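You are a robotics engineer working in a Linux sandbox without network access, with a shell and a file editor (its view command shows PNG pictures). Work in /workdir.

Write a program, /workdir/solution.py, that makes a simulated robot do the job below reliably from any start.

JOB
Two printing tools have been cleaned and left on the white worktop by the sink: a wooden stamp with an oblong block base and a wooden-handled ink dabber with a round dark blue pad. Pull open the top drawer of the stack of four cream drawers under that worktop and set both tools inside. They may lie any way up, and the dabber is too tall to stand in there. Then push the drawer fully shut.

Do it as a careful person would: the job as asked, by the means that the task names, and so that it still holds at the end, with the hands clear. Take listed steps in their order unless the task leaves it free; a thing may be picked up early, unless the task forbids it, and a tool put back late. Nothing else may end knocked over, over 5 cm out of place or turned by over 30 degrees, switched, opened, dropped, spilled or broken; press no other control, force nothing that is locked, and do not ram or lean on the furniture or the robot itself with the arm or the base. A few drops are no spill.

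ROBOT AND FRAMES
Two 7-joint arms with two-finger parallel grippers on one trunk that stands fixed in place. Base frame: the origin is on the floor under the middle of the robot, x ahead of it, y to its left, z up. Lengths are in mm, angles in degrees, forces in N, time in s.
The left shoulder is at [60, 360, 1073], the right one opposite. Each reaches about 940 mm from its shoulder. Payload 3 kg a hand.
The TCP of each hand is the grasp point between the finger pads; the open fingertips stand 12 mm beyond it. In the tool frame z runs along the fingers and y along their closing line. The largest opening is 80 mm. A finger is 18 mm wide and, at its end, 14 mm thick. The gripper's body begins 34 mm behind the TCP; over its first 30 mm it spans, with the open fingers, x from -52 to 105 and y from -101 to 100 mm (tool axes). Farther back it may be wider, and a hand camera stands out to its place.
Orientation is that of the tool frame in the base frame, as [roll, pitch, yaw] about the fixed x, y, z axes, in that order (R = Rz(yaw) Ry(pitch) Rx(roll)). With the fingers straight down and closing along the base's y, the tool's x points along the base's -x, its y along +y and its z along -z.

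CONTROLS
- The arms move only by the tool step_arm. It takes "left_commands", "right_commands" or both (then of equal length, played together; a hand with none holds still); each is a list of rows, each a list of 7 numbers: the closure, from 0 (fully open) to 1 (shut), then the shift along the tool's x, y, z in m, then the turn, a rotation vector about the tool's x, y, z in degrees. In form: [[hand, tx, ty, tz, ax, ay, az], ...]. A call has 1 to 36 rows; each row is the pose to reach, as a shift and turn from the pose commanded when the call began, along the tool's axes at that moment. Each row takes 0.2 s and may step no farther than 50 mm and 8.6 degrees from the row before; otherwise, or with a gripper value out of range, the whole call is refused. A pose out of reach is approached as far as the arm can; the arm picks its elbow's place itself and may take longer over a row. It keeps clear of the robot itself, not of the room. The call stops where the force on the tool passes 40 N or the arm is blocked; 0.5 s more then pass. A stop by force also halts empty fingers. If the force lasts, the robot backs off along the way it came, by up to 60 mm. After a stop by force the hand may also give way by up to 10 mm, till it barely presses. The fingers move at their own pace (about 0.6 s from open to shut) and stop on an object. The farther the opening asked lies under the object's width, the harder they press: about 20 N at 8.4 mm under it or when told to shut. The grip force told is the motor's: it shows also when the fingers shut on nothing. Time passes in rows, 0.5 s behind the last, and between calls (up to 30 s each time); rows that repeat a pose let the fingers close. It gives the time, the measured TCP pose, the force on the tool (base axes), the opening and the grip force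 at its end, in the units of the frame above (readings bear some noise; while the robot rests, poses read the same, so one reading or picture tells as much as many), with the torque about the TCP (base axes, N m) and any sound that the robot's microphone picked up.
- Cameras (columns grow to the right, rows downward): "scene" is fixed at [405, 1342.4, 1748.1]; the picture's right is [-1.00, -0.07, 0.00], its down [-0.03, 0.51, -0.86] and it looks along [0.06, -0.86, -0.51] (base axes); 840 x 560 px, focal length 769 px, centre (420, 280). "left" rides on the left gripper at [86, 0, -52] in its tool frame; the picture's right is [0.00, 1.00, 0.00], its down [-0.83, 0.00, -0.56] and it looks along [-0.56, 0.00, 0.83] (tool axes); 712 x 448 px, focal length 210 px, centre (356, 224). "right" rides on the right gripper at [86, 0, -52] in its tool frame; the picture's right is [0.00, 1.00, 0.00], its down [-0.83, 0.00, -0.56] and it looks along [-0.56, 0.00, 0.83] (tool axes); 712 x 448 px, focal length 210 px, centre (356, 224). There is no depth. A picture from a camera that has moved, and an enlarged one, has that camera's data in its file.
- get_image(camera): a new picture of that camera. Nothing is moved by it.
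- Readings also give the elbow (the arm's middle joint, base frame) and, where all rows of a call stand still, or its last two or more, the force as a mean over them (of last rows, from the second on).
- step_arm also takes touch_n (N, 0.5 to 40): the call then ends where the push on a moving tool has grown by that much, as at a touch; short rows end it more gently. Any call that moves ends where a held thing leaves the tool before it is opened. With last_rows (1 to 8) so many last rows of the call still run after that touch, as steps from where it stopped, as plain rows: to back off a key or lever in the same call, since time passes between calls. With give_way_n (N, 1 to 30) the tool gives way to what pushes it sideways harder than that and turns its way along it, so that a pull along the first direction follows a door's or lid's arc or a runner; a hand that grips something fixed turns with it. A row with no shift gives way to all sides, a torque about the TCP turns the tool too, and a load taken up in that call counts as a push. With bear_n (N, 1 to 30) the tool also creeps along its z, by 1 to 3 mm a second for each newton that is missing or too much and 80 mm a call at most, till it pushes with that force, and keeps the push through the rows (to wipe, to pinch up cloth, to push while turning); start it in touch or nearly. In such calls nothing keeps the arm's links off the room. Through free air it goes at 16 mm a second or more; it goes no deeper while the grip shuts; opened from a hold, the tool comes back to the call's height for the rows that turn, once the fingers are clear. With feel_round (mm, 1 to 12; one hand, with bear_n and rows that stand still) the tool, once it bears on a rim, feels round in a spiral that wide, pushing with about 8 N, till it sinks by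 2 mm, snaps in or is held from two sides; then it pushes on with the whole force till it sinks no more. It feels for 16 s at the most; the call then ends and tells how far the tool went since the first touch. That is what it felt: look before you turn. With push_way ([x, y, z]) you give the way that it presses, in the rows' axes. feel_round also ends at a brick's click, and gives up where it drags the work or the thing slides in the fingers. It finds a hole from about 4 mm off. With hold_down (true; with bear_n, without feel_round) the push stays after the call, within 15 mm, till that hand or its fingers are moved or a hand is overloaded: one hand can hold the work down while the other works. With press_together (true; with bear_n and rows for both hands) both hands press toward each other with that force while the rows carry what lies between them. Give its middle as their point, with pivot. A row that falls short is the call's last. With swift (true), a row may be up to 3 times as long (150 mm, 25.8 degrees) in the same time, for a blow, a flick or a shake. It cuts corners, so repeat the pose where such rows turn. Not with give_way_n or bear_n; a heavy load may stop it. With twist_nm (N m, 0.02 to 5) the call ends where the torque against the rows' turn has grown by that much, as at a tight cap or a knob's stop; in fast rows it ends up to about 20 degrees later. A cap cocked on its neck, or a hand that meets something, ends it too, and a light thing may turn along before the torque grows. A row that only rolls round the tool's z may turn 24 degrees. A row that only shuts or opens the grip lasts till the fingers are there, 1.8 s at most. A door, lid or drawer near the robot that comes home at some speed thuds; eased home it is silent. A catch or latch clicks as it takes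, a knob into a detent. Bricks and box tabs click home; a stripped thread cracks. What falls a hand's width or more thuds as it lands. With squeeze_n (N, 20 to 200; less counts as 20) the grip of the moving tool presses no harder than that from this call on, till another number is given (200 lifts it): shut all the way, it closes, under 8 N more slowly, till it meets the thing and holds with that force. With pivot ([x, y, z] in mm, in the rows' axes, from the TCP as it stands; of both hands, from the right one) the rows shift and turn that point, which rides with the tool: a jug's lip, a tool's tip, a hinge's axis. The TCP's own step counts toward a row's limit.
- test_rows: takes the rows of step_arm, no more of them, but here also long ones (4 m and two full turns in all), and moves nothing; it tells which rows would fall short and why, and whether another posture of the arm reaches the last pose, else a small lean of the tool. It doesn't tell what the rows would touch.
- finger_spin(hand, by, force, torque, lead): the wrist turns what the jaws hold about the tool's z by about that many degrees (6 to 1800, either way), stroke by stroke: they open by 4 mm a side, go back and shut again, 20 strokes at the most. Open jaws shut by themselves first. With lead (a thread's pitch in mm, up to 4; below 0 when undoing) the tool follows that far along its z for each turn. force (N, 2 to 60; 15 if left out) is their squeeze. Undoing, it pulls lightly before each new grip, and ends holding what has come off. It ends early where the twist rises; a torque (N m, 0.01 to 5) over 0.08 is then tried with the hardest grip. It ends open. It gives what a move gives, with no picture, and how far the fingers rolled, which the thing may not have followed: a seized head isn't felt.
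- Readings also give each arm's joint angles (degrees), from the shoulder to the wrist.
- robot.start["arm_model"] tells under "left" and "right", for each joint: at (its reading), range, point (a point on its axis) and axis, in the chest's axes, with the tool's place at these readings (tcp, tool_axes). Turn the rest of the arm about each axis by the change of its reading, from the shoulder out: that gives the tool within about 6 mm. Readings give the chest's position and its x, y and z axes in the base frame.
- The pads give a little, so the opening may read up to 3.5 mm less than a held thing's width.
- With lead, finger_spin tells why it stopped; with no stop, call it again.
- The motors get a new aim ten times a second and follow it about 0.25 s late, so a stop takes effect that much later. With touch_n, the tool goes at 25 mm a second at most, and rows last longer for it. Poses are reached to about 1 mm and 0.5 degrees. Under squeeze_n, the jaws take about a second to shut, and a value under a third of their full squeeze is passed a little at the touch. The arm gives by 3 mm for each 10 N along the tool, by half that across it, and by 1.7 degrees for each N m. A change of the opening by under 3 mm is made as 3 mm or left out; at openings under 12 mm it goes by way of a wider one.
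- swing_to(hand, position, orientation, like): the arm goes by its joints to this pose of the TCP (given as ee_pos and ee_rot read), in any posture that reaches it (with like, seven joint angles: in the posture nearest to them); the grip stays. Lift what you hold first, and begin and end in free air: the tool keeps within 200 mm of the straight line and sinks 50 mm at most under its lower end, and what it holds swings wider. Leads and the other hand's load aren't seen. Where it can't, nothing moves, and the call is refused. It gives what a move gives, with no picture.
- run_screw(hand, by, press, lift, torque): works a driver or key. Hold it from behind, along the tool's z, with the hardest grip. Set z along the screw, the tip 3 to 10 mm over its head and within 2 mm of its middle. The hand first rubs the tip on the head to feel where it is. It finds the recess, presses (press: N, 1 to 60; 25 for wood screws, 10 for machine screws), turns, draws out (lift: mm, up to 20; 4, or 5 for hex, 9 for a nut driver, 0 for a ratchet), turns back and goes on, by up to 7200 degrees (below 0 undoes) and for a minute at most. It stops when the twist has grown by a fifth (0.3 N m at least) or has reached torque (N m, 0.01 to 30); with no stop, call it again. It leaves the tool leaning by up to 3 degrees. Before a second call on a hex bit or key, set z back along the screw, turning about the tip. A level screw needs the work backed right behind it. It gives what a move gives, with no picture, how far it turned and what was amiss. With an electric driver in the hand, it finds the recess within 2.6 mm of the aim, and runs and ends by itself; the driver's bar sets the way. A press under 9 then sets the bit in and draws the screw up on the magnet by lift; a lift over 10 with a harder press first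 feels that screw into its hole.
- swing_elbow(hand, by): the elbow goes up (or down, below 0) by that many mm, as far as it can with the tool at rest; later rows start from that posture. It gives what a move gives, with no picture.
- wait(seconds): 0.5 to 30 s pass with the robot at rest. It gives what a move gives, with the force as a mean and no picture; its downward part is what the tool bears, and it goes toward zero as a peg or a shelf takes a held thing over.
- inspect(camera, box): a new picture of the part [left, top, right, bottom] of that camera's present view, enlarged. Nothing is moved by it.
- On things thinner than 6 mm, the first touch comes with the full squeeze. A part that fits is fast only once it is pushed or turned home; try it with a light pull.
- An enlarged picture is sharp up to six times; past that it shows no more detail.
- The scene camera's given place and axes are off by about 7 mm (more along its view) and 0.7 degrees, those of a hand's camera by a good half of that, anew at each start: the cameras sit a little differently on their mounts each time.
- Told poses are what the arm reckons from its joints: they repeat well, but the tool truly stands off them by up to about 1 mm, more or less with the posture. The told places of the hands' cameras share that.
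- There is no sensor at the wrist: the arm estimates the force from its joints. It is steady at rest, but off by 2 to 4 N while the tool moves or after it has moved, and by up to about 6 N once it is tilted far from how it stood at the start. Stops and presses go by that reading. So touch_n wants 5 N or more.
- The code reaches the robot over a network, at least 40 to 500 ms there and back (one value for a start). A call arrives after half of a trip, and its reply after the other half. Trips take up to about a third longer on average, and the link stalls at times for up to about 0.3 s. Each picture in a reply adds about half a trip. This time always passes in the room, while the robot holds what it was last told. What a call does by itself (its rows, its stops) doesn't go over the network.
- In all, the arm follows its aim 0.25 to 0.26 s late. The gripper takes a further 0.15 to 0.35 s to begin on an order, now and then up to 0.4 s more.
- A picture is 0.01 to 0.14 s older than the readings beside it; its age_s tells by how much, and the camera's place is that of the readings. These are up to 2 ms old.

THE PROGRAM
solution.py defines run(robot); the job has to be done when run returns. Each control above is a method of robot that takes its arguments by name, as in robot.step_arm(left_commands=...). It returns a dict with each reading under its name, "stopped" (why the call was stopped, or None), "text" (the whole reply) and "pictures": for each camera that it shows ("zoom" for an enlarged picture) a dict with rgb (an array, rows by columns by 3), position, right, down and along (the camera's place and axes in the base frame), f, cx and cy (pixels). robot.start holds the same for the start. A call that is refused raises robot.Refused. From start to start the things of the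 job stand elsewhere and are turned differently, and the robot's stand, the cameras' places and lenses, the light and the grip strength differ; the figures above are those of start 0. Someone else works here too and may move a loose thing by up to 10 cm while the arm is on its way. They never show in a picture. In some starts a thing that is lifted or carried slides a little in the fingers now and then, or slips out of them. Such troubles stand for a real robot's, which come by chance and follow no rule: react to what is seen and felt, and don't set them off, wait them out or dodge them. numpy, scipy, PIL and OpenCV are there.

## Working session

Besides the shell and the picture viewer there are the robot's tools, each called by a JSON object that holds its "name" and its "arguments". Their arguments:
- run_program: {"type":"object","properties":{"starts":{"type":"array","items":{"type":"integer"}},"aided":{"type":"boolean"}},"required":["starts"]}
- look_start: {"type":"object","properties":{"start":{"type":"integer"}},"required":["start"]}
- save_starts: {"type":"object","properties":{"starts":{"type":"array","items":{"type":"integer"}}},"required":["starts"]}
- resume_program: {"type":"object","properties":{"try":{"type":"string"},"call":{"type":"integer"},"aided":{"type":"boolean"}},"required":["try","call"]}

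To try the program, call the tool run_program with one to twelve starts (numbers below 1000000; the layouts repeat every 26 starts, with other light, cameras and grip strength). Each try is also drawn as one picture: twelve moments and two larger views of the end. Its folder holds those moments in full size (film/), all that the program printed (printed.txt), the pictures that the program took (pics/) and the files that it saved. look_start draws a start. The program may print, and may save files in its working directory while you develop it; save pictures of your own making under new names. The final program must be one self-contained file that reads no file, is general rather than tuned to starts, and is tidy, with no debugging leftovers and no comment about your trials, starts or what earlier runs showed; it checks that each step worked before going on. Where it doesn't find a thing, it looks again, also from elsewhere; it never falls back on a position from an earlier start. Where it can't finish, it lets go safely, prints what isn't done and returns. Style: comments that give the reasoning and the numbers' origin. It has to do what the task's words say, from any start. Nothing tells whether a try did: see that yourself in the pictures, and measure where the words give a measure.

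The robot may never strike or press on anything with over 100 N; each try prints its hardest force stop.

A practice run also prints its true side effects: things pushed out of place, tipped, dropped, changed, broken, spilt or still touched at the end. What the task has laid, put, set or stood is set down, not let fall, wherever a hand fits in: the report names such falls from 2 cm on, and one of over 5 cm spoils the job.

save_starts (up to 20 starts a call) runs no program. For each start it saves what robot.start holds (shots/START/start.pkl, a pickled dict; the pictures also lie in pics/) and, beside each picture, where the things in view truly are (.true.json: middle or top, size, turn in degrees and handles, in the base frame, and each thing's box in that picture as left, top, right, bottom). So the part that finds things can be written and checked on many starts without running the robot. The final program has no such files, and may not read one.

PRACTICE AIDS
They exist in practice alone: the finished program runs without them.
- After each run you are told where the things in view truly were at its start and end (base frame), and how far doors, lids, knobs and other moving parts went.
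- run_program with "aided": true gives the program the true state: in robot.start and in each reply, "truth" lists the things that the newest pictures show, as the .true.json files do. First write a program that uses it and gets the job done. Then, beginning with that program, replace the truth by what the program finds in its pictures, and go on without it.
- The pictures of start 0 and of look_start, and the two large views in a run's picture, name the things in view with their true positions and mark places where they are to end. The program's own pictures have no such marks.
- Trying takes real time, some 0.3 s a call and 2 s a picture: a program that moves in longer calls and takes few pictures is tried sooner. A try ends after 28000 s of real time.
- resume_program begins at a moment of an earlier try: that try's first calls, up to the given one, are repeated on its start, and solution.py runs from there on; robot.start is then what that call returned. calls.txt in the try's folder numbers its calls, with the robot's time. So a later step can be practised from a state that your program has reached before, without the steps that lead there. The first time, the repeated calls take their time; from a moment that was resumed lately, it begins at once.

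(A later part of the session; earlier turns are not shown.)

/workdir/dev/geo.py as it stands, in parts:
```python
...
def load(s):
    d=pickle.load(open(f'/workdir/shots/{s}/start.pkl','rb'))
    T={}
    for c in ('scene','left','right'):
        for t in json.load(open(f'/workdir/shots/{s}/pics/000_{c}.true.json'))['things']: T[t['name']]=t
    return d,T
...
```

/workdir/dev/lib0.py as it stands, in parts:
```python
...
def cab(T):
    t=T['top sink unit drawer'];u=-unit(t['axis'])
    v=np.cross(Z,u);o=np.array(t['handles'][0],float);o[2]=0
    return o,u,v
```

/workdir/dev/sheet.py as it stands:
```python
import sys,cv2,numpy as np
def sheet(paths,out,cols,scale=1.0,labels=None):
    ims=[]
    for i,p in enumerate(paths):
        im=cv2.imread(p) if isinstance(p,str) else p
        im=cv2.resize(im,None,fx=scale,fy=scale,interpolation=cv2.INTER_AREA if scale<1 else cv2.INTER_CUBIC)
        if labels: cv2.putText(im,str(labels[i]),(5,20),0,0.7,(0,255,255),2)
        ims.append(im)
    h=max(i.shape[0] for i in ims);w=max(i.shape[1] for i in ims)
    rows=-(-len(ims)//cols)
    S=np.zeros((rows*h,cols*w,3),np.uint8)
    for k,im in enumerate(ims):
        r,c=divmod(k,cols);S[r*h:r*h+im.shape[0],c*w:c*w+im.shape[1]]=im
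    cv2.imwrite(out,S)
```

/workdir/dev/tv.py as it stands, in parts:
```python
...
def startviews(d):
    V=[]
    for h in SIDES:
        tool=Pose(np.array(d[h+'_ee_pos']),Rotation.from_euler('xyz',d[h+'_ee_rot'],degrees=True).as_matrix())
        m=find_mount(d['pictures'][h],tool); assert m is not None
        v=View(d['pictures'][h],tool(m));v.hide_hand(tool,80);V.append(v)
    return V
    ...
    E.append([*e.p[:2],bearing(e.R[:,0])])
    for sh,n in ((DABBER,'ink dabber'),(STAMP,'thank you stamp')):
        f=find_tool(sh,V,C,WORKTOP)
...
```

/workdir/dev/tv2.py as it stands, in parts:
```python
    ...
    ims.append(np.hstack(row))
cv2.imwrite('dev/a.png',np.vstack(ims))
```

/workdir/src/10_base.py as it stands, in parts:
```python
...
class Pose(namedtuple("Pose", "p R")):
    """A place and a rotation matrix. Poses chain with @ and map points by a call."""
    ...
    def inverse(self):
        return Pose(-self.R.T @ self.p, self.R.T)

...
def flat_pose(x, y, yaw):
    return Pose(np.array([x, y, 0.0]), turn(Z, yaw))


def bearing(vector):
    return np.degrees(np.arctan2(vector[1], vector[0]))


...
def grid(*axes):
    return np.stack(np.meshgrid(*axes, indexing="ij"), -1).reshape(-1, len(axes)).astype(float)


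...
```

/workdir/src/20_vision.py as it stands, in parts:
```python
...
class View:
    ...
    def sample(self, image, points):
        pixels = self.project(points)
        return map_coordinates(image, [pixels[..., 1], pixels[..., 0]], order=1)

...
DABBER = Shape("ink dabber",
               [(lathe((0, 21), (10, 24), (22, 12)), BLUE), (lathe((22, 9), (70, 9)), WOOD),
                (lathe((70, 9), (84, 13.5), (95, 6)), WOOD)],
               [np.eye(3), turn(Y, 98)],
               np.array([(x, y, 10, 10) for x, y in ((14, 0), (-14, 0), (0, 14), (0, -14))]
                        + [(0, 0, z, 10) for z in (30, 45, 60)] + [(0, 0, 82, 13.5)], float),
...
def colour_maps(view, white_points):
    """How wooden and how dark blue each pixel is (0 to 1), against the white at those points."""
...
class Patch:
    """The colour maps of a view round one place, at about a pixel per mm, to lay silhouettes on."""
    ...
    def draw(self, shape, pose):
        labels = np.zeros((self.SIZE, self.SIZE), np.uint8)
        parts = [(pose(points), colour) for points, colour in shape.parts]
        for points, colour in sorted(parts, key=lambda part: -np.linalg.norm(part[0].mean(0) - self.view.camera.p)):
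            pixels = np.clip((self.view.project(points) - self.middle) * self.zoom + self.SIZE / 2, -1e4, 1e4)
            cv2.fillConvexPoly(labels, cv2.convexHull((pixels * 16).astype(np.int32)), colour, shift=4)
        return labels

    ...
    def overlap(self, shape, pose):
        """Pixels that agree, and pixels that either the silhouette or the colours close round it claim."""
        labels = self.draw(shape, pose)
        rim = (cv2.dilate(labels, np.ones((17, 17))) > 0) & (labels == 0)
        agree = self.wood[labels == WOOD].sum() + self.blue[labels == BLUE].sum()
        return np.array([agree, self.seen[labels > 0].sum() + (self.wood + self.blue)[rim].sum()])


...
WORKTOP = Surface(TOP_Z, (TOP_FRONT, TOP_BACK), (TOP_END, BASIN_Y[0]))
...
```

View /workdir/runs/007_start15/film.png

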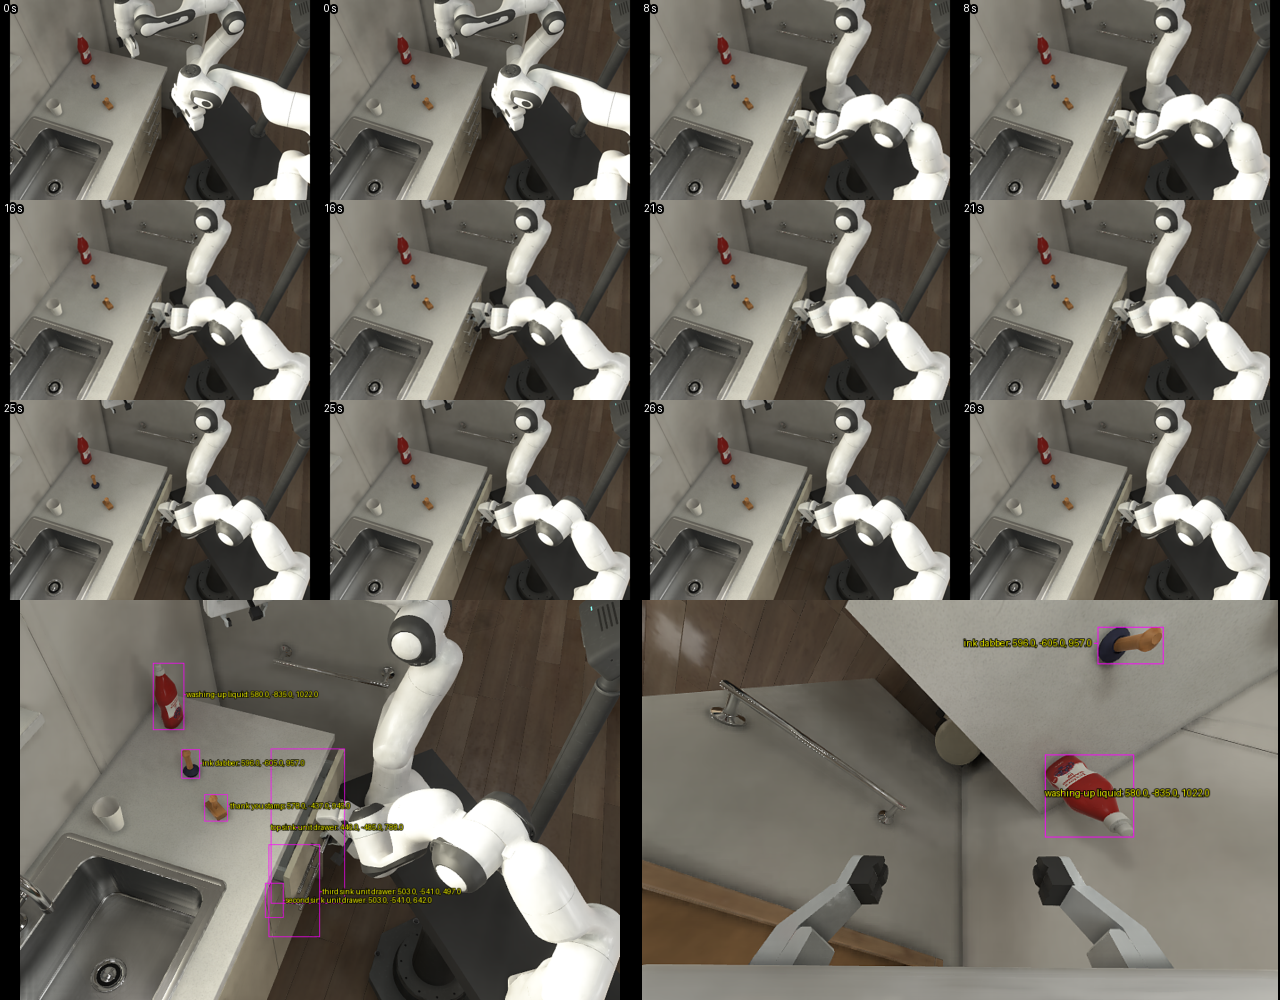

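```bash
cd /workdir; cat > dev/tv3.py <<'E'
import sys; sys.path.insert(0,'dev')
from tv import *
import sheet
ims=[]
for s in map(int,sys.argv[1:]):
    d,T=geo.load(s);o,u,v=geo.cab(T);V=startviews(d);C=flat_pose(o[0],o[1],bearing(u))
    whites = C(grid(np.linspace(*WORKTOP.x, 16), np.linspace(*WORKTOP.y, 16), [910]))
    c=np.array(T['ink dabber']['centre'])
    for vw in V:
        m=colour_maps(vw,whites);P=Patch(vw,m,c)
        warp = np.column_stack([np.eye(2) * P.zoom, P.SIZE / 2 - P.middle * P.zoom])
        im=cv2.warpAffine(vw.rgb[...,::-1].astype(np.uint8),warp,(260,260))
        pose=Pose(np.array([c[0],c[1],910.]),np.eye(3))
        L=P.draw(DABBER,pose);a,b=P.overlap(DABBER,pose)
        mm=np.dstack([P.blue*255,(L>0)*90,P.wood*255]).astype(np.uint8)
        o2=np.hstack([im[40:220,40:220],mm[40:220,40:220]]);cv2.putText(o2,f'{s} {a/(b+1):.2f}',(3,14),0,0.5,(0,255,255),1)
        ims.append(o2)
sheet.sheet(ims,'dev/a.png',4)
E
python dev/tv3.py 0 8 9 12 17 21 26 31 39 2
```

```text
(no output)
```

View /workdir/dev/a.png

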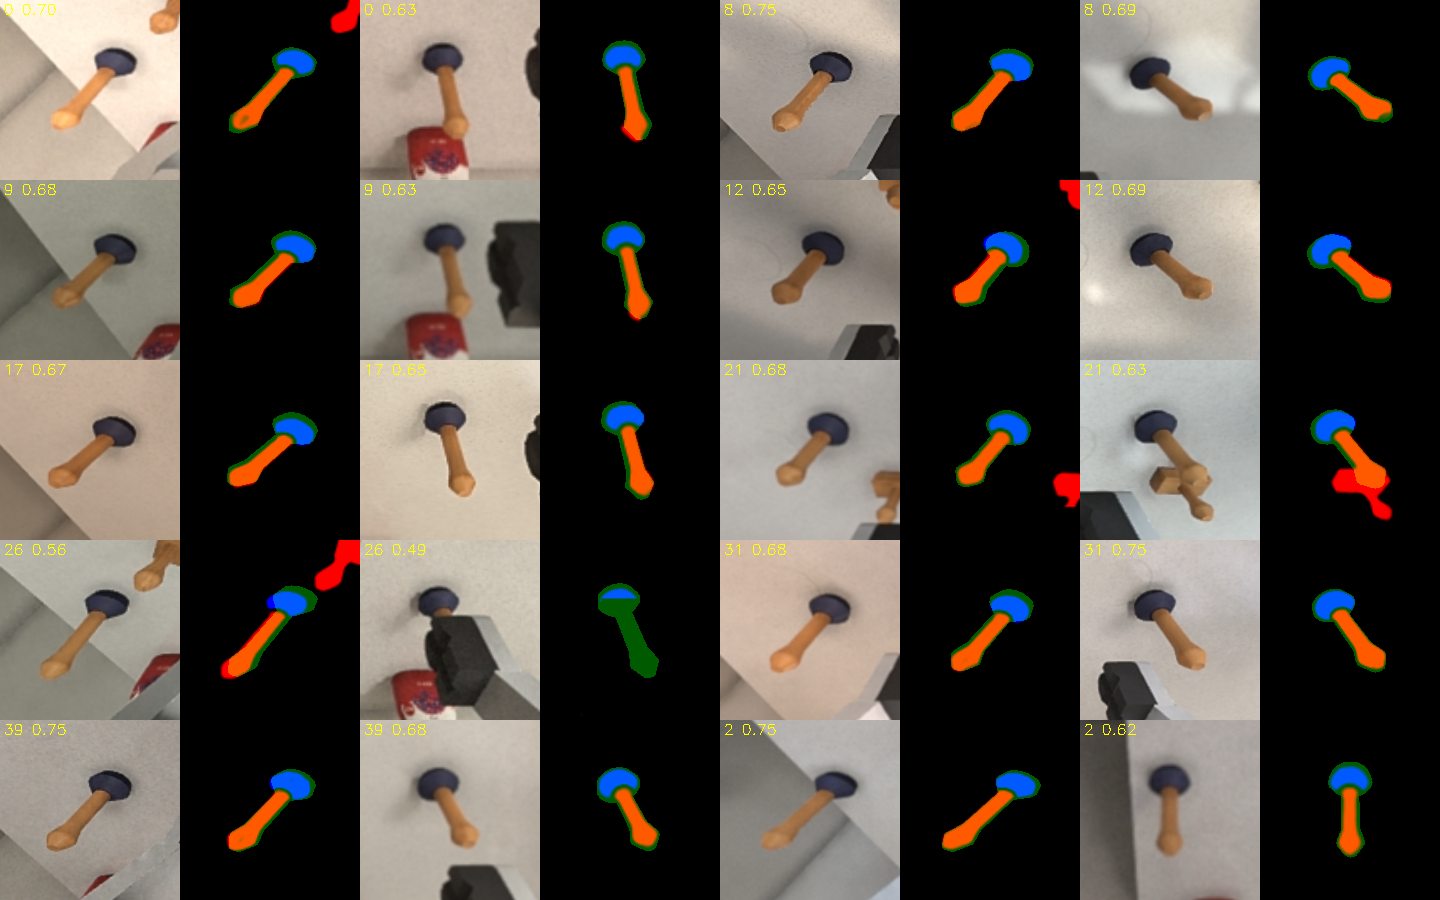

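```bash
cd /workdir; python - <<'E'
import sys; sys.path.insert(0,'dev')
import geo,numpy as np
d,T=geo.load(0)
for h in ('left','right'):
    m=d['arm_model'][h]
    for k,v in m.items(): print(h,k,v)
print([k for k in d])
for s in range(26):
    d,T=geo.load(s);print(s,d['left_ee_pos'],d['left_ee_rot'],d['right_ee_pos'],d['right_ee_rot'],[int(x) for x in d['left_joint angles']],[int(x) for x in d['right_joint angles']])
E
cat runs/008_start10/calls.txt | cut -c1-200 | head -30; cat dev/e2.py
```

```text
left at [0.0, -6.71, -0.42, 114.55, -0.06, 72.17, -0.37]
left range [[-164.0, 164.0], [-99.0, 99.0], [-164.0, 164.0], [6.0, 174.0], [-164.0, 164.0], [-33.0, 179.0], [-209.0, 119.0]]
left point [[60.0, 360.0, 0.0], [60.0, 360.0, 0.0], [23.1, 360.0, 313.8], [105.0, 360.6, 323.5], [495.8, 363.4, 284.4], [495.8, 363.4, 284.4], [583.8, 364.0, 177.4]]
left axis [[0.0, 0.0, -1.0], [0.0001, 1.0, 0.0], [0.1169, 0.0, -0.9931], [-0.0072, 1.0, -0.0009], [-0.9519, -0.0066, 0.3063], [-0.0069, 1.0, 0.0002], [0.0001, -0.0002, 1.0]]
left slides [False, False, False, False, False, False, False]
left tcp [583.8, 364.0, 77.4]
left tool_axes [[-1.0, -0.0005, 0.0001], [-0.0005, 1.0, 0.0002], [-0.0001, 0.0002, -1.0]]
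right at [17.89, -8.1, 5.62, 112.98, 0.87, 75.1, 23.22]
right range [[-164.0, 164.0], [-99.0, 99.0], [-164.0, 164.0], [6.0, 174.0], [-164.0, 164.0], [-33.0, 179.0], [-209.0, 119.0]]
right point [[60.0, -360.0, 0.0], [60.0, -360.0, 0.0], [17.6, -373.7, 312.8], [92.5, -341.0, 324.4], [452.5, -185.1, 305.2], [452.5, -185.1, 305.2], [533.3, -150.3, 198.2]]
right axis [[0.0, 0.0, 1.0], [-0.3072, 0.9516, 0.0], [-0.1341, -0.0433, 0.99], [-0.398, 0.9173, -0.0138], [0.8878, 0.3814, -0.2575], [-0.3945, 0.9189, 0.0009], [-0.0008, 0.0007, -1.0]]
right slides [False, False, False, False, False, False, False]
right tcp [533.2, -150.2, 98.2]
right tool_axes [[-1.0, -0.0001, 0.0008], [-0.0001, 1.0, 0.0007], [-0.0008, 0.0007, -1.0]]
['stopped', 'text', 'time_s', 'left_ee_pos', 'left_ee_rot', 'left_force', 'left_torque', 'left_finger_gap', 'left_gripper_force', 'left_joint angles', 'left_elbow', 'right_ee_pos', 'right_ee_rot', 'right_force', 'right_torque', 'right_finger_gap', 'right_gripper_force', 'right_joint angles', 'right_elbow', 'chest position', 'chest axes', 'pictures', 'arm_model']
0 [583.7, 363.9, 1150.5] [180.0, 0.0, 180.0] [533.2, -150.4, 1171.3] [-180.0, 0.0, -180.0] [0, -6, 0, 114, 0, 72, 0] [17, -8, 5, 113, 0, 75, 23]
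1 [475.8, 297.6, 1216.1] [-180.0, 0.0, 180.0] [536.2, -138.9, 1206.2] [180.0, 0.0, -180.0] [2, -25, 4, 123, 1, 82, 6] [18, -6, 5, 106, 0, 80, 24]
2 [540.7, 126.6, 1125.5] [180.0, 0.0, 180.0] [480.2, -296.3, 1196.9] [179.9, 0.0, 180.0] [21, -4, 4, 115, 0, 68, 25] [3, -24, 4, 125, 1, 79, 6]
3 [498.6, 128.6, 1206.7] [179.9, -0.1, -179.9] [566.1, -391.4, 1134.9] [-180.0, 0.0, -180.0] [19, -12, 7, 111, 1, 80, 26] [-3, -9, 0, 119, 0, 69, -3]
4 [507.8, 329.4, 1118.7] [-180.0, 0.0, -180.0] [610.0, -121.4, 1181.5] [180.0, 0.0, -179.9] [0, -19, 4, 131, 1, 67, 2] [18, 6, 5, 93, 0, 79, 23]
5 [613.6, 167.4, 1199.1] [180.0, 0.0, 180.0] [489.9, -345.9, 1140.9] [180.0, 0.1, -180.0] [14, 4, 5, 94, 0, 81, 19] [3, -23, -1, 132, 0, 70, 2]
6 [637.7, 150.2, 1186.0] [180.0, 0.0, -180.0] [470.2, -255.3, 1124.6] [-179.9, -0.2, -179.8] [15, 9, 4, 89, 0, 81, 20] [6, -23, 6, 135, 2, 68, 11]
7 [666.9, 204.8, 1198.1] [-180.0, 0.0, -179.9] [612.7, -280.0, 1170.2] [-180.0, 0.0, -179.9] [10, 12, 4, 83, 0, 83, 14] [5, 0, 2, 104, 0, 75, 8]
8 [483.6, 284.6, 1158.6] [180.0, -0.1, 180.0] [633.9, -251.1, 1129.1] [180.0, 0.0, 180.0] [3, -23, 5, 129, 2, 73, 8] [6, 4, 4, 104, 0, 71, 11]
9 [598.5, 86.2, 1198.5] [-180.0, 0.0, 180.0] [502.1, -409.5, 1177.0] [180.0, 0.0, -180.0] [21, 7, 5, 89, 0, 82, 27] [-4, -20, -1, 125, 0, 75, -6]
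10 [518.4, 299.2, 1110.8] [-179.8, -0.1, -179.9] [541.7, -169.9, 1203.0] [-180.0, 0.0, -180.0] [2, -16, 4, 130, 1, 66, 6] [15, -8, 5, 108, 0, 79, 20]
11 [597.3, 90.4, 1200.0] [-180.0, 0.0, -180.0] [432.6, -283.7, 1219.4] [-180.0, 0.0, 180.0] [21, 7, 5, 90, 0, 82, 27] [5, -32, 5, 128, 2, 84, 9]
12 [554.4, 194.5, 1153.3] [180.0, 0.0, -180.0] [566.3, -304.7, 1174.4] [-180.0, 0.0, -180.0] [11, -7, 7, 114, 0, 72, 17] [3, -9, 2, 114, 0, 75, 5]
13 [561.4, 101.5, 1159.9] [180.0, 0.1, 180.0] [523.4, -331.6, 1219.3] [-180.0, 0.0, -180.0] [22, 0, 5, 105, 0, 74, 27] [0, -17, 3, 115, 1, 81, 2]
14 [517.8, 244.5, 1183.4] [180.0, 0.0, 180.0] [580.7, -139.8, 1128.4] [180.0, 0.0, -180.0] [8, -16, 5, 119, 1, 76, 13] [18, 1, 4, 108, 0, 70, 23]
15 [334.0, -35.1, 1177.2] [180.0, 0.0, 180.0] [399.5, -493.9, 1205.9] [179.8, -0.2, 179.8] [47, -14, 7, 119, 1, 75, 53] [-16, -35, -3, 132, -1, 83, -19]
16 [605.8, 218.7, 1220.6] [-180.0, 0.0, -180.0] [492.8, -251.3, 1115.8] [-180.0, -0.1, -180.0] [9, 0, 4, 95, 0, 83, 14] [7, -19, 6, 132, 2, 66, 12]
17 [567.3, 161.0, 1184.3] [-180.0, 0.0, -179.9] [440.4, -329.9, 1163.3] [-179.9, 0.0, -179.8] [15, -3, 5, 105, 0, 77, 21] [0, -32, 3, 136, 1, 75, 2]
18 [485.2, -12.7, 1204.6] [180.0, 0.0, 180.0] [355.7, -376.7, 1150.0] [180.0, 0.1, 179.9] [38, 0, 2, 98, 0, 81, 41] [0, -49, -2, 149, -1, 79, -1]
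19 [492.7, 152.6, 1158.3] [180.0, -0.1, -180.0] [487.4, -275.9, 1213.0] [-180.0, 0.0, 179.9] [16, -14, 8, 121, 2, 73, 23] [5, -22, 4, 121, 1, 81, 9]
20 [331.9, -48.0, 1177.0] [-180.0, 0.0, 179.9] [351.9, -400.9, 1214.9] [179.9, 0.0, 179.9] [48, -13, 7, 117, 1, 75, 54] [0, -48, -5, 138, -4, 89, -3]
21 [528.2, 243.4, 1208.1] [-179.9, 0.1, 180.0] [524.1, -291.7, 1186.5] [-180.0, 0.0, 180.0] [7, -14, 5, 114, 1, 80, 12] [3, -16, 4, 119, 1, 77, 7]
22 [566.3, 87.1, 1174.2] [-179.9, 0.0, -179.9] [462.5, -420.3, 1186.2] [180.0, 0.0, -180.0] [22, 2, 5, 100, 0, 77, 28] [-5, -27, -2, 129, -1, 78, -7]
23 [496.8, 140.3, 1130.8] [-180.0, 0.0, -179.9] [482.5, -338.0, 1211.5] [-180.0, 0.0, 180.0] [19, -12, 6, 123, 1, 68, 25] [1, -24, 1, 123, 0, 81, 2]
24 [643.8, 232.0, 1124.1] [180.0, 0.0, 180.0] [565.8, -252.7, 1128.8] [-180.0, 0.0, 180.0] [7, 6, 5, 101, 0, 71, 12] [6, -7, 5, 118, 0, 68, 11]
25 [425.1, 351.3, 1168.6] [180.0, -0.1, -179.9] [631.3, -60.7, 1196.2] [-180.0, -0.1, 179.9] [3, -35, -1, 137, -1, 77, 2] [23, 16, 5, 78, -1, 85, 28]
1 2.4 s step_arm
2 3.4 s step_arm
3 3.6 s get_image
4 4.0 s inspect
5 5.3 s step_arm
6 6.7 s step_arm
7 7.6 s step_arm
8 7.9 s get_image
9 8.2 s inspect
10 9.5 s step_arm
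11 12.0 s step_arm
12 13.9 s step_arm
13 14.2 s get_image
14 14.5 s inspect
15 16.0 s step_arm
16 16.3 s get_image
17 16.7 s inspect
18 19.0 s step_arm
19 20.1 s step_arm
20 23.9 s step_arm
21 24.2 s get_image
22 24.5 s inspect
23 28.0 s step_arm
24 28.3 s get_image
25 28.7 s inspect
26 29.1 s test_rows
def zoom(b,h,P,half,name):
    p=b.pic(h)
    d=P-p['position'];x=p['cx']+p['f']*(d@p['right'])/(d@p['along']);y=p['cy']+p['f']*(d@p['down'])/(d@p['along'])
    r=b.r.inspect(camera=h,box=[int(x-half),int(y-half),int(x+half),int(y+half)])
    z=r['pictures']['zoom'];print({k:(v if k!='rgb' else v.shape) for k,v in z.items()}, r['text'][:300])
    pickle.dump(z,open(name+'.pkl','wb'));pickle.dump(p,open(name+'_full.pkl','wb'))
def run(robot):
    b=Bot(robot);T=truth(robot.start);o,u,v=cab(T);h='right'
    D=np.array(T['ink dabber']['centre']);S=np.array(T['thank you stamp']['centre'])
    X=np.array([1.,0,0]);Y=np.array([0,1.,0])
    def tilt(t,head=X): return frame(np.sin(np.radians(t))*head-np.cos(np.radians(t))*Z,-head)
    R=tilt(50)
    for nm,P in (('dab',D),('st',S)):
        cam=P-190*X; 
        b.move(h,[(cam-R@[86,0,-52]+30*Z-20*X,R)],tag=nm);b.move(h,[(cam-R@[86,0,-52],R)],tag=nm)
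        zoom(b,h,P,62,nm)
        b.move(h,[(cam-R@[86,0,-52]+60*Z-20*X,R)],tag=nm)
    R=tilt(0)
    b.move(h,[(np.array([400,-50,1100.]),R)])
    for nm,P in (('dab2',D),('st2',S)):
        b.move(h,[(np.r_[P[:2]+[60,0],1060],R)],tag=nm)
        zoom(b,h,P,50,nm)
    # the left hand seen by the right camera
    b.move(h,[(np.array([500,-220,1150.]),R)])
    b.move('left',[(np.array([520,230,1130.]),R)])
    R=tilt(50,Y)
    b.move(h,[(np.array([520,-120,1230.]),R)],tag='see')
    pickle.dump(b.last,open('see_state.pkl','wb'))
    zoom(b,h,np.array([500,230,1290.]),120,'hand')
    b.move('left',[(np.array([520,230,1130.]),frame(-Z,-Y))])
    pickle.dump(b.last,open('see_state2.pkl','wb'))
    zoom(b,h,np.array([500,230,1290.]),120,'hand2')
    print(robot.test_rows(left_commands=[[0,0,0,0.1,0,0,0],[0,-0.6,0,0.1,0,0,0],[0,0,0.6,0,0,0,0]]))
```

```bash
cd /workdir; cat > dev/tv4.py <<'E'
import sys; sys.path.insert(0,'dev')
from tv import *
for s in range(40):
    d,T=geo.load(s);o,u,v=geo.cab(T);V=startviews(d);C=flat_pose(o[0],o[1],bearing(u))
    out=f'{s:2d} '
    for vw in V:
        warm=np.ascontiguousarray(vw.log[...,0]-vw.log[...,2]);ref=np.percentile(warm,25)
        P=C(grid([8,20],np.arange(-250,800,20),[910]));P=P[vw.sample(vw.seen,P)>.99]
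        w=vw.sample(warm,P)-ref
        Q=C(grid([32],np.arange(-230,800,20),[150,250,450]));Q=Q[vw.sample(vw.seen,Q)>.99]
        c=vw.sample(warm,Q)-ref
        cu=C.inverse()(vw.camera.p)[0]
        out+=f'| camu {cu:5.0f} ref {ref:.2f} white {np.percentile(w,[10,50,90]).round(2).tolist()} cream {np.percentile(c,[10,50,90]).round(2).tolist() if cu<-30 else ""}'.ljust(78)
    print(out)
E
python dev/tv4.py
```

```text
 0 | camu   -58 ref 0.11 white [-0.11, -0.11, 0.0] cream [0.09, 0.24, 0.33]      | camu   -98 ref 0.18 white [-0.05, -0.02, -0.01] cream [0.06, 0.17, 0.31]    
 1 | camu  -211 ref 0.17 white [-0.15, -0.11, 0.03] cream [0.13, 0.16, 0.26]     | camu  -155 ref 0.18 white [-0.09, -0.01, 0.02] cream [0.12, 0.15, 0.25]     
 2 | camu   -97 ref -0.01 white [-0.01, -0.0, 0.03] cream [0.03, 0.15, 0.28]     | camu  -156 ref 0.05 white [-0.03, -0.02, 0.01] cream [0.1, 0.14, 0.31]      
 3 | camu  -135 ref 0.09 white [-0.05, -0.01, 0.03] cream [0.13, 0.17, 0.29]     | camu   -71 ref 0.12 white [-0.03, 0.0, 0.03] cream [0.02, 0.2, 0.26]        
 4 | camu   -89 ref 0.08 white [-0.03, -0.02, 0.01] cream [0.05, 0.18, 0.29]     | camu    23 ref 0.13 white [-0.02, -0.01, 0.65] cream                        
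 5 | camu    33 ref 0.09 white [-0.02, -0.0, 0.01] cream                         | camu   -98 ref 0.02 white [-0.03, -0.02, 0.61] cream [0.03, 0.18, 0.27]     
 6 | camu    42 ref 0.06 white [-0.02, -0.0, 0.01] cream                         | camu  -122 ref 0.09 white [-0.03, -0.02, -0.01] cream [0.12, 0.16, 0.22]    
 7 | camu    28 ref 0.13 white [-0.01, -0.0, 0.01] cream                         | camu   -25 ref 0.09 white [-0.01, -0.01, -0.0] cream                        
 8 | camu  -104 ref 0.09 white [-0.02, -0.01, 0.06] cream [0.11, 0.17, 0.3]      | camu    47 ref 0.06 white [0.01, 0.03, 0.04] cream                          
 9 | camu    11 ref 0.11 white [-0.01, 0.0, 0.03] cream                          | camu   -87 ref 0.12 white [-0.03, -0.02, 0.0] cream [-0.02, 0.17, 0.24]     
10 | camu   -65 ref 0.08 white [-0.07, 0.01, 0.06] cream [0.07, 0.16, 0.18]      | camu   -43 ref 0.04 white [-0.03, 0.01, 0.08] cream [-0.02, 0.12, 0.21]     
11 | camu   -40 ref 0.13 white [-0.02, 0.01, 0.03] cream [0.03, 0.15, 0.26]      | camu  -203 ref 0.12 white [-0.12, -0.11, 0.01] cream [0.14, 0.16, 0.31]     
12 | camu   -83 ref 0.08 white [-0.04, -0.01, 0.04] cream [0.09, 0.16, 0.21]     | camu   -73 ref 0.08 white [-0.03, -0.01, 0.06] cream [0.06, 0.15, 0.17]     
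13 | camu   -32 ref 0.12 white [-0.1, 0.0, 0.01] cream [0.0, 0.17, 0.26]         | camu   -64 ref 0.11 white [-0.11, -0.02, -0.0] cream [-0.0, 0.18, 0.28]     
14 | camu   -67 ref 0.09 white [-0.03, -0.01, 0.01] cream [0.04, 0.18, 0.24]     | camu    -2 ref 0.08 white [-0.01, -0.01, 0.0] cream                         
15 | camu  -303 ref 0.05 white [-0.07, -0.02, 0.01] cream [0.12, 0.16, 0.25]     | camu    70 ref 0.04 white [-0.02, -0.01, 0.01] cream                        
16 | camu   -35 ref 0.05 white [-0.01, -0.0, 0.01] cream [0.02, 0.17, 0.22]      | camu  -143 ref -0.01 white [-0.02, -0.02, -0.01] cream [0.14, 0.17, 0.28]   
17 | camu  -120 ref 0.23 white [-0.04, -0.01, 0.0] cream [0.15, 0.19, 0.3]       | camu  -246 ref 0.20 white [-0.08, -0.05, -0.03] cream [0.12, 0.16, 0.23]    
18 | camu  -214 ref 0.10 white [-0.1, -0.05, 0.04] cream [0.12, 0.16, 0.28]      | camu   -47 ref 0.10 white [-0.08, -0.01, 0.03] cream [-0.02, 0.15, 0.2]     
19 | camu   -95 ref 0.16 white [-0.05, -0.01, 0.0] cream [0.0, 0.18, 0.25]       | camu   -98 ref 0.15 white [-0.05, -0.02, -0.0] cream [0.03, 0.16, 0.17]     
20 | camu  -293 ref 0.00 white [-0.02, -0.01, 0.01] cream [0.14, 0.16, 0.31]     | camu   -29 ref 0.04 white [-0.05, -0.04, -0.0] cream                        
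21 | camu  -167 ref 0.04 white [-0.02, -0.01, 0.01] cream [0.14, 0.17, 0.29]     | camu  -161 ref -0.01 white [-0.02, -0.01, -0.0] cream [0.13, 0.16, 0.21]    
22 | camu   -75 ref 0.03 white [-0.03, 0.0, 0.02] cream [0.05, 0.16, 0.26]       | camu  -177 ref 0.05 white [-0.05, -0.03, -0.01] cream [0.11, 0.15, 0.24]    
23 | camu  -192 ref 0.06 white [-0.06, -0.01, 0.02] cream [0.14, 0.18, 0.28]     | camu  -213 ref 0.12 white [-0.05, -0.03, 0.01] cream [0.14, 0.17, 0.31]     
24 | camu    57 ref 0.11 white [-0.01, 0.03, 0.06] cream                         | camu   -15 ref 0.10 white [-0.01, 0.02, 0.04] cream                         
25 | camu   -65 ref 0.05 white [-0.05, -0.0, 0.01] cream [0.06, 0.17, 0.25]      | camu  -204 ref 0.05 white [-0.02, -0.0, 0.01] cream [0.11, 0.17, 0.31]      
26 | camu  -122 ref 0.07 white [-0.02, -0.01, 0.0] cream [0.12, 0.16, 0.19]      | camu    -6 ref 0.12 white [-0.01, -0.01, -0.0] cream                        
27 | camu   -99 ref 0.14 white [-0.02, 0.0, 0.03] cream [0.06, 0.16, 0.27]       | camu   -67 ref 0.12 white [-0.02, -0.0, 0.01] cream [-0.05, 0.17, 0.24]     
28 | camu  -125 ref 0.09 white [-0.05, -0.02, -0.0] cream [0.11, 0.17, 0.26]     | camu  -105 ref 0.20 white [-0.02, -0.01, -0.01] cream [0.04, 0.16, 0.2]     
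29 | camu   -87 ref 0.07 white [-0.03, -0.01, 0.01] cream [0.05, 0.19, 0.29]     | camu  -183 ref 0.09 white [-0.05, -0.03, 0.0] cream [0.15, 0.17, 0.25]      
30 | camu   -93 ref 0.12 white [-0.03, -0.03, 0.01] cream [0.05, 0.17, 0.29]     | camu    44 ref 0.06 white [-0.02, -0.01, 0.61] cream                        
31 | camu   -93 ref 0.18 white [-0.16, -0.01, 0.03] cream [0.09, 0.19, 0.33]     | camu   -52 ref 0.07 white [-0.02, -0.01, 0.01] cream [0.0, 0.13, 0.26]      
32 | camu    67 ref -0.01 white [-0.01, 0.0, 0.02] cream                         | camu   -72 ref 0.06 white [-0.01, -0.01, -0.0] cream [0.05, 0.15, 0.19]     
33 | camu   -90 ref 0.02 white [-0.01, 0.0, 0.02] cream [0.03, 0.18, 0.26]       | camu   -46 ref 0.06 white [-0.02, -0.01, -0.0] cream [-0.03, 0.16, 0.25]    
34 | camu     2 ref 0.06 white [-0.01, -0.0, 0.01] cream                         | camu    55 ref 0.08 white [-0.01, -0.0, 0.0] cream                          
35 | camu    47 ref 0.16 white [-0.01, -0.0, 0.01] cream                         | camu   -96 ref 0.10 white [-0.02, -0.01, -0.0] cream [-0.0, 0.18, 0.26]     
36 | camu  -118 ref 0.03 white [-0.02, -0.01, 0.02] cream [0.12, 0.17, 0.28]     | camu   -90 ref 0.07 white [-0.03, -0.01, 0.01] cream [-0.03, 0.16, 0.27]    
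37 | camu   -16 ref 0.14 white [-0.08, 0.0, 0.02] cream                          | camu  -151 ref 0.13 white [-0.09, -0.03, -0.01] cream [0.13, 0.17, 0.29]    
38 | camu   -53 ref 0.02 white [-0.04, -0.01, 0.03] cream [0.05, 0.18, 0.26]     | camu  -144 ref 0.09 white [-0.1, -0.02, 0.02] cream [0.1, 0.16, 0.28]       
39 | camu   -50 ref 0.09 white [-0.06, -0.01, 0.03] cream [0.03, 0.19, 0.26]     | camu   -22 ref 0.12 white [-0.02, -0.01, 0.0] cream                         
```

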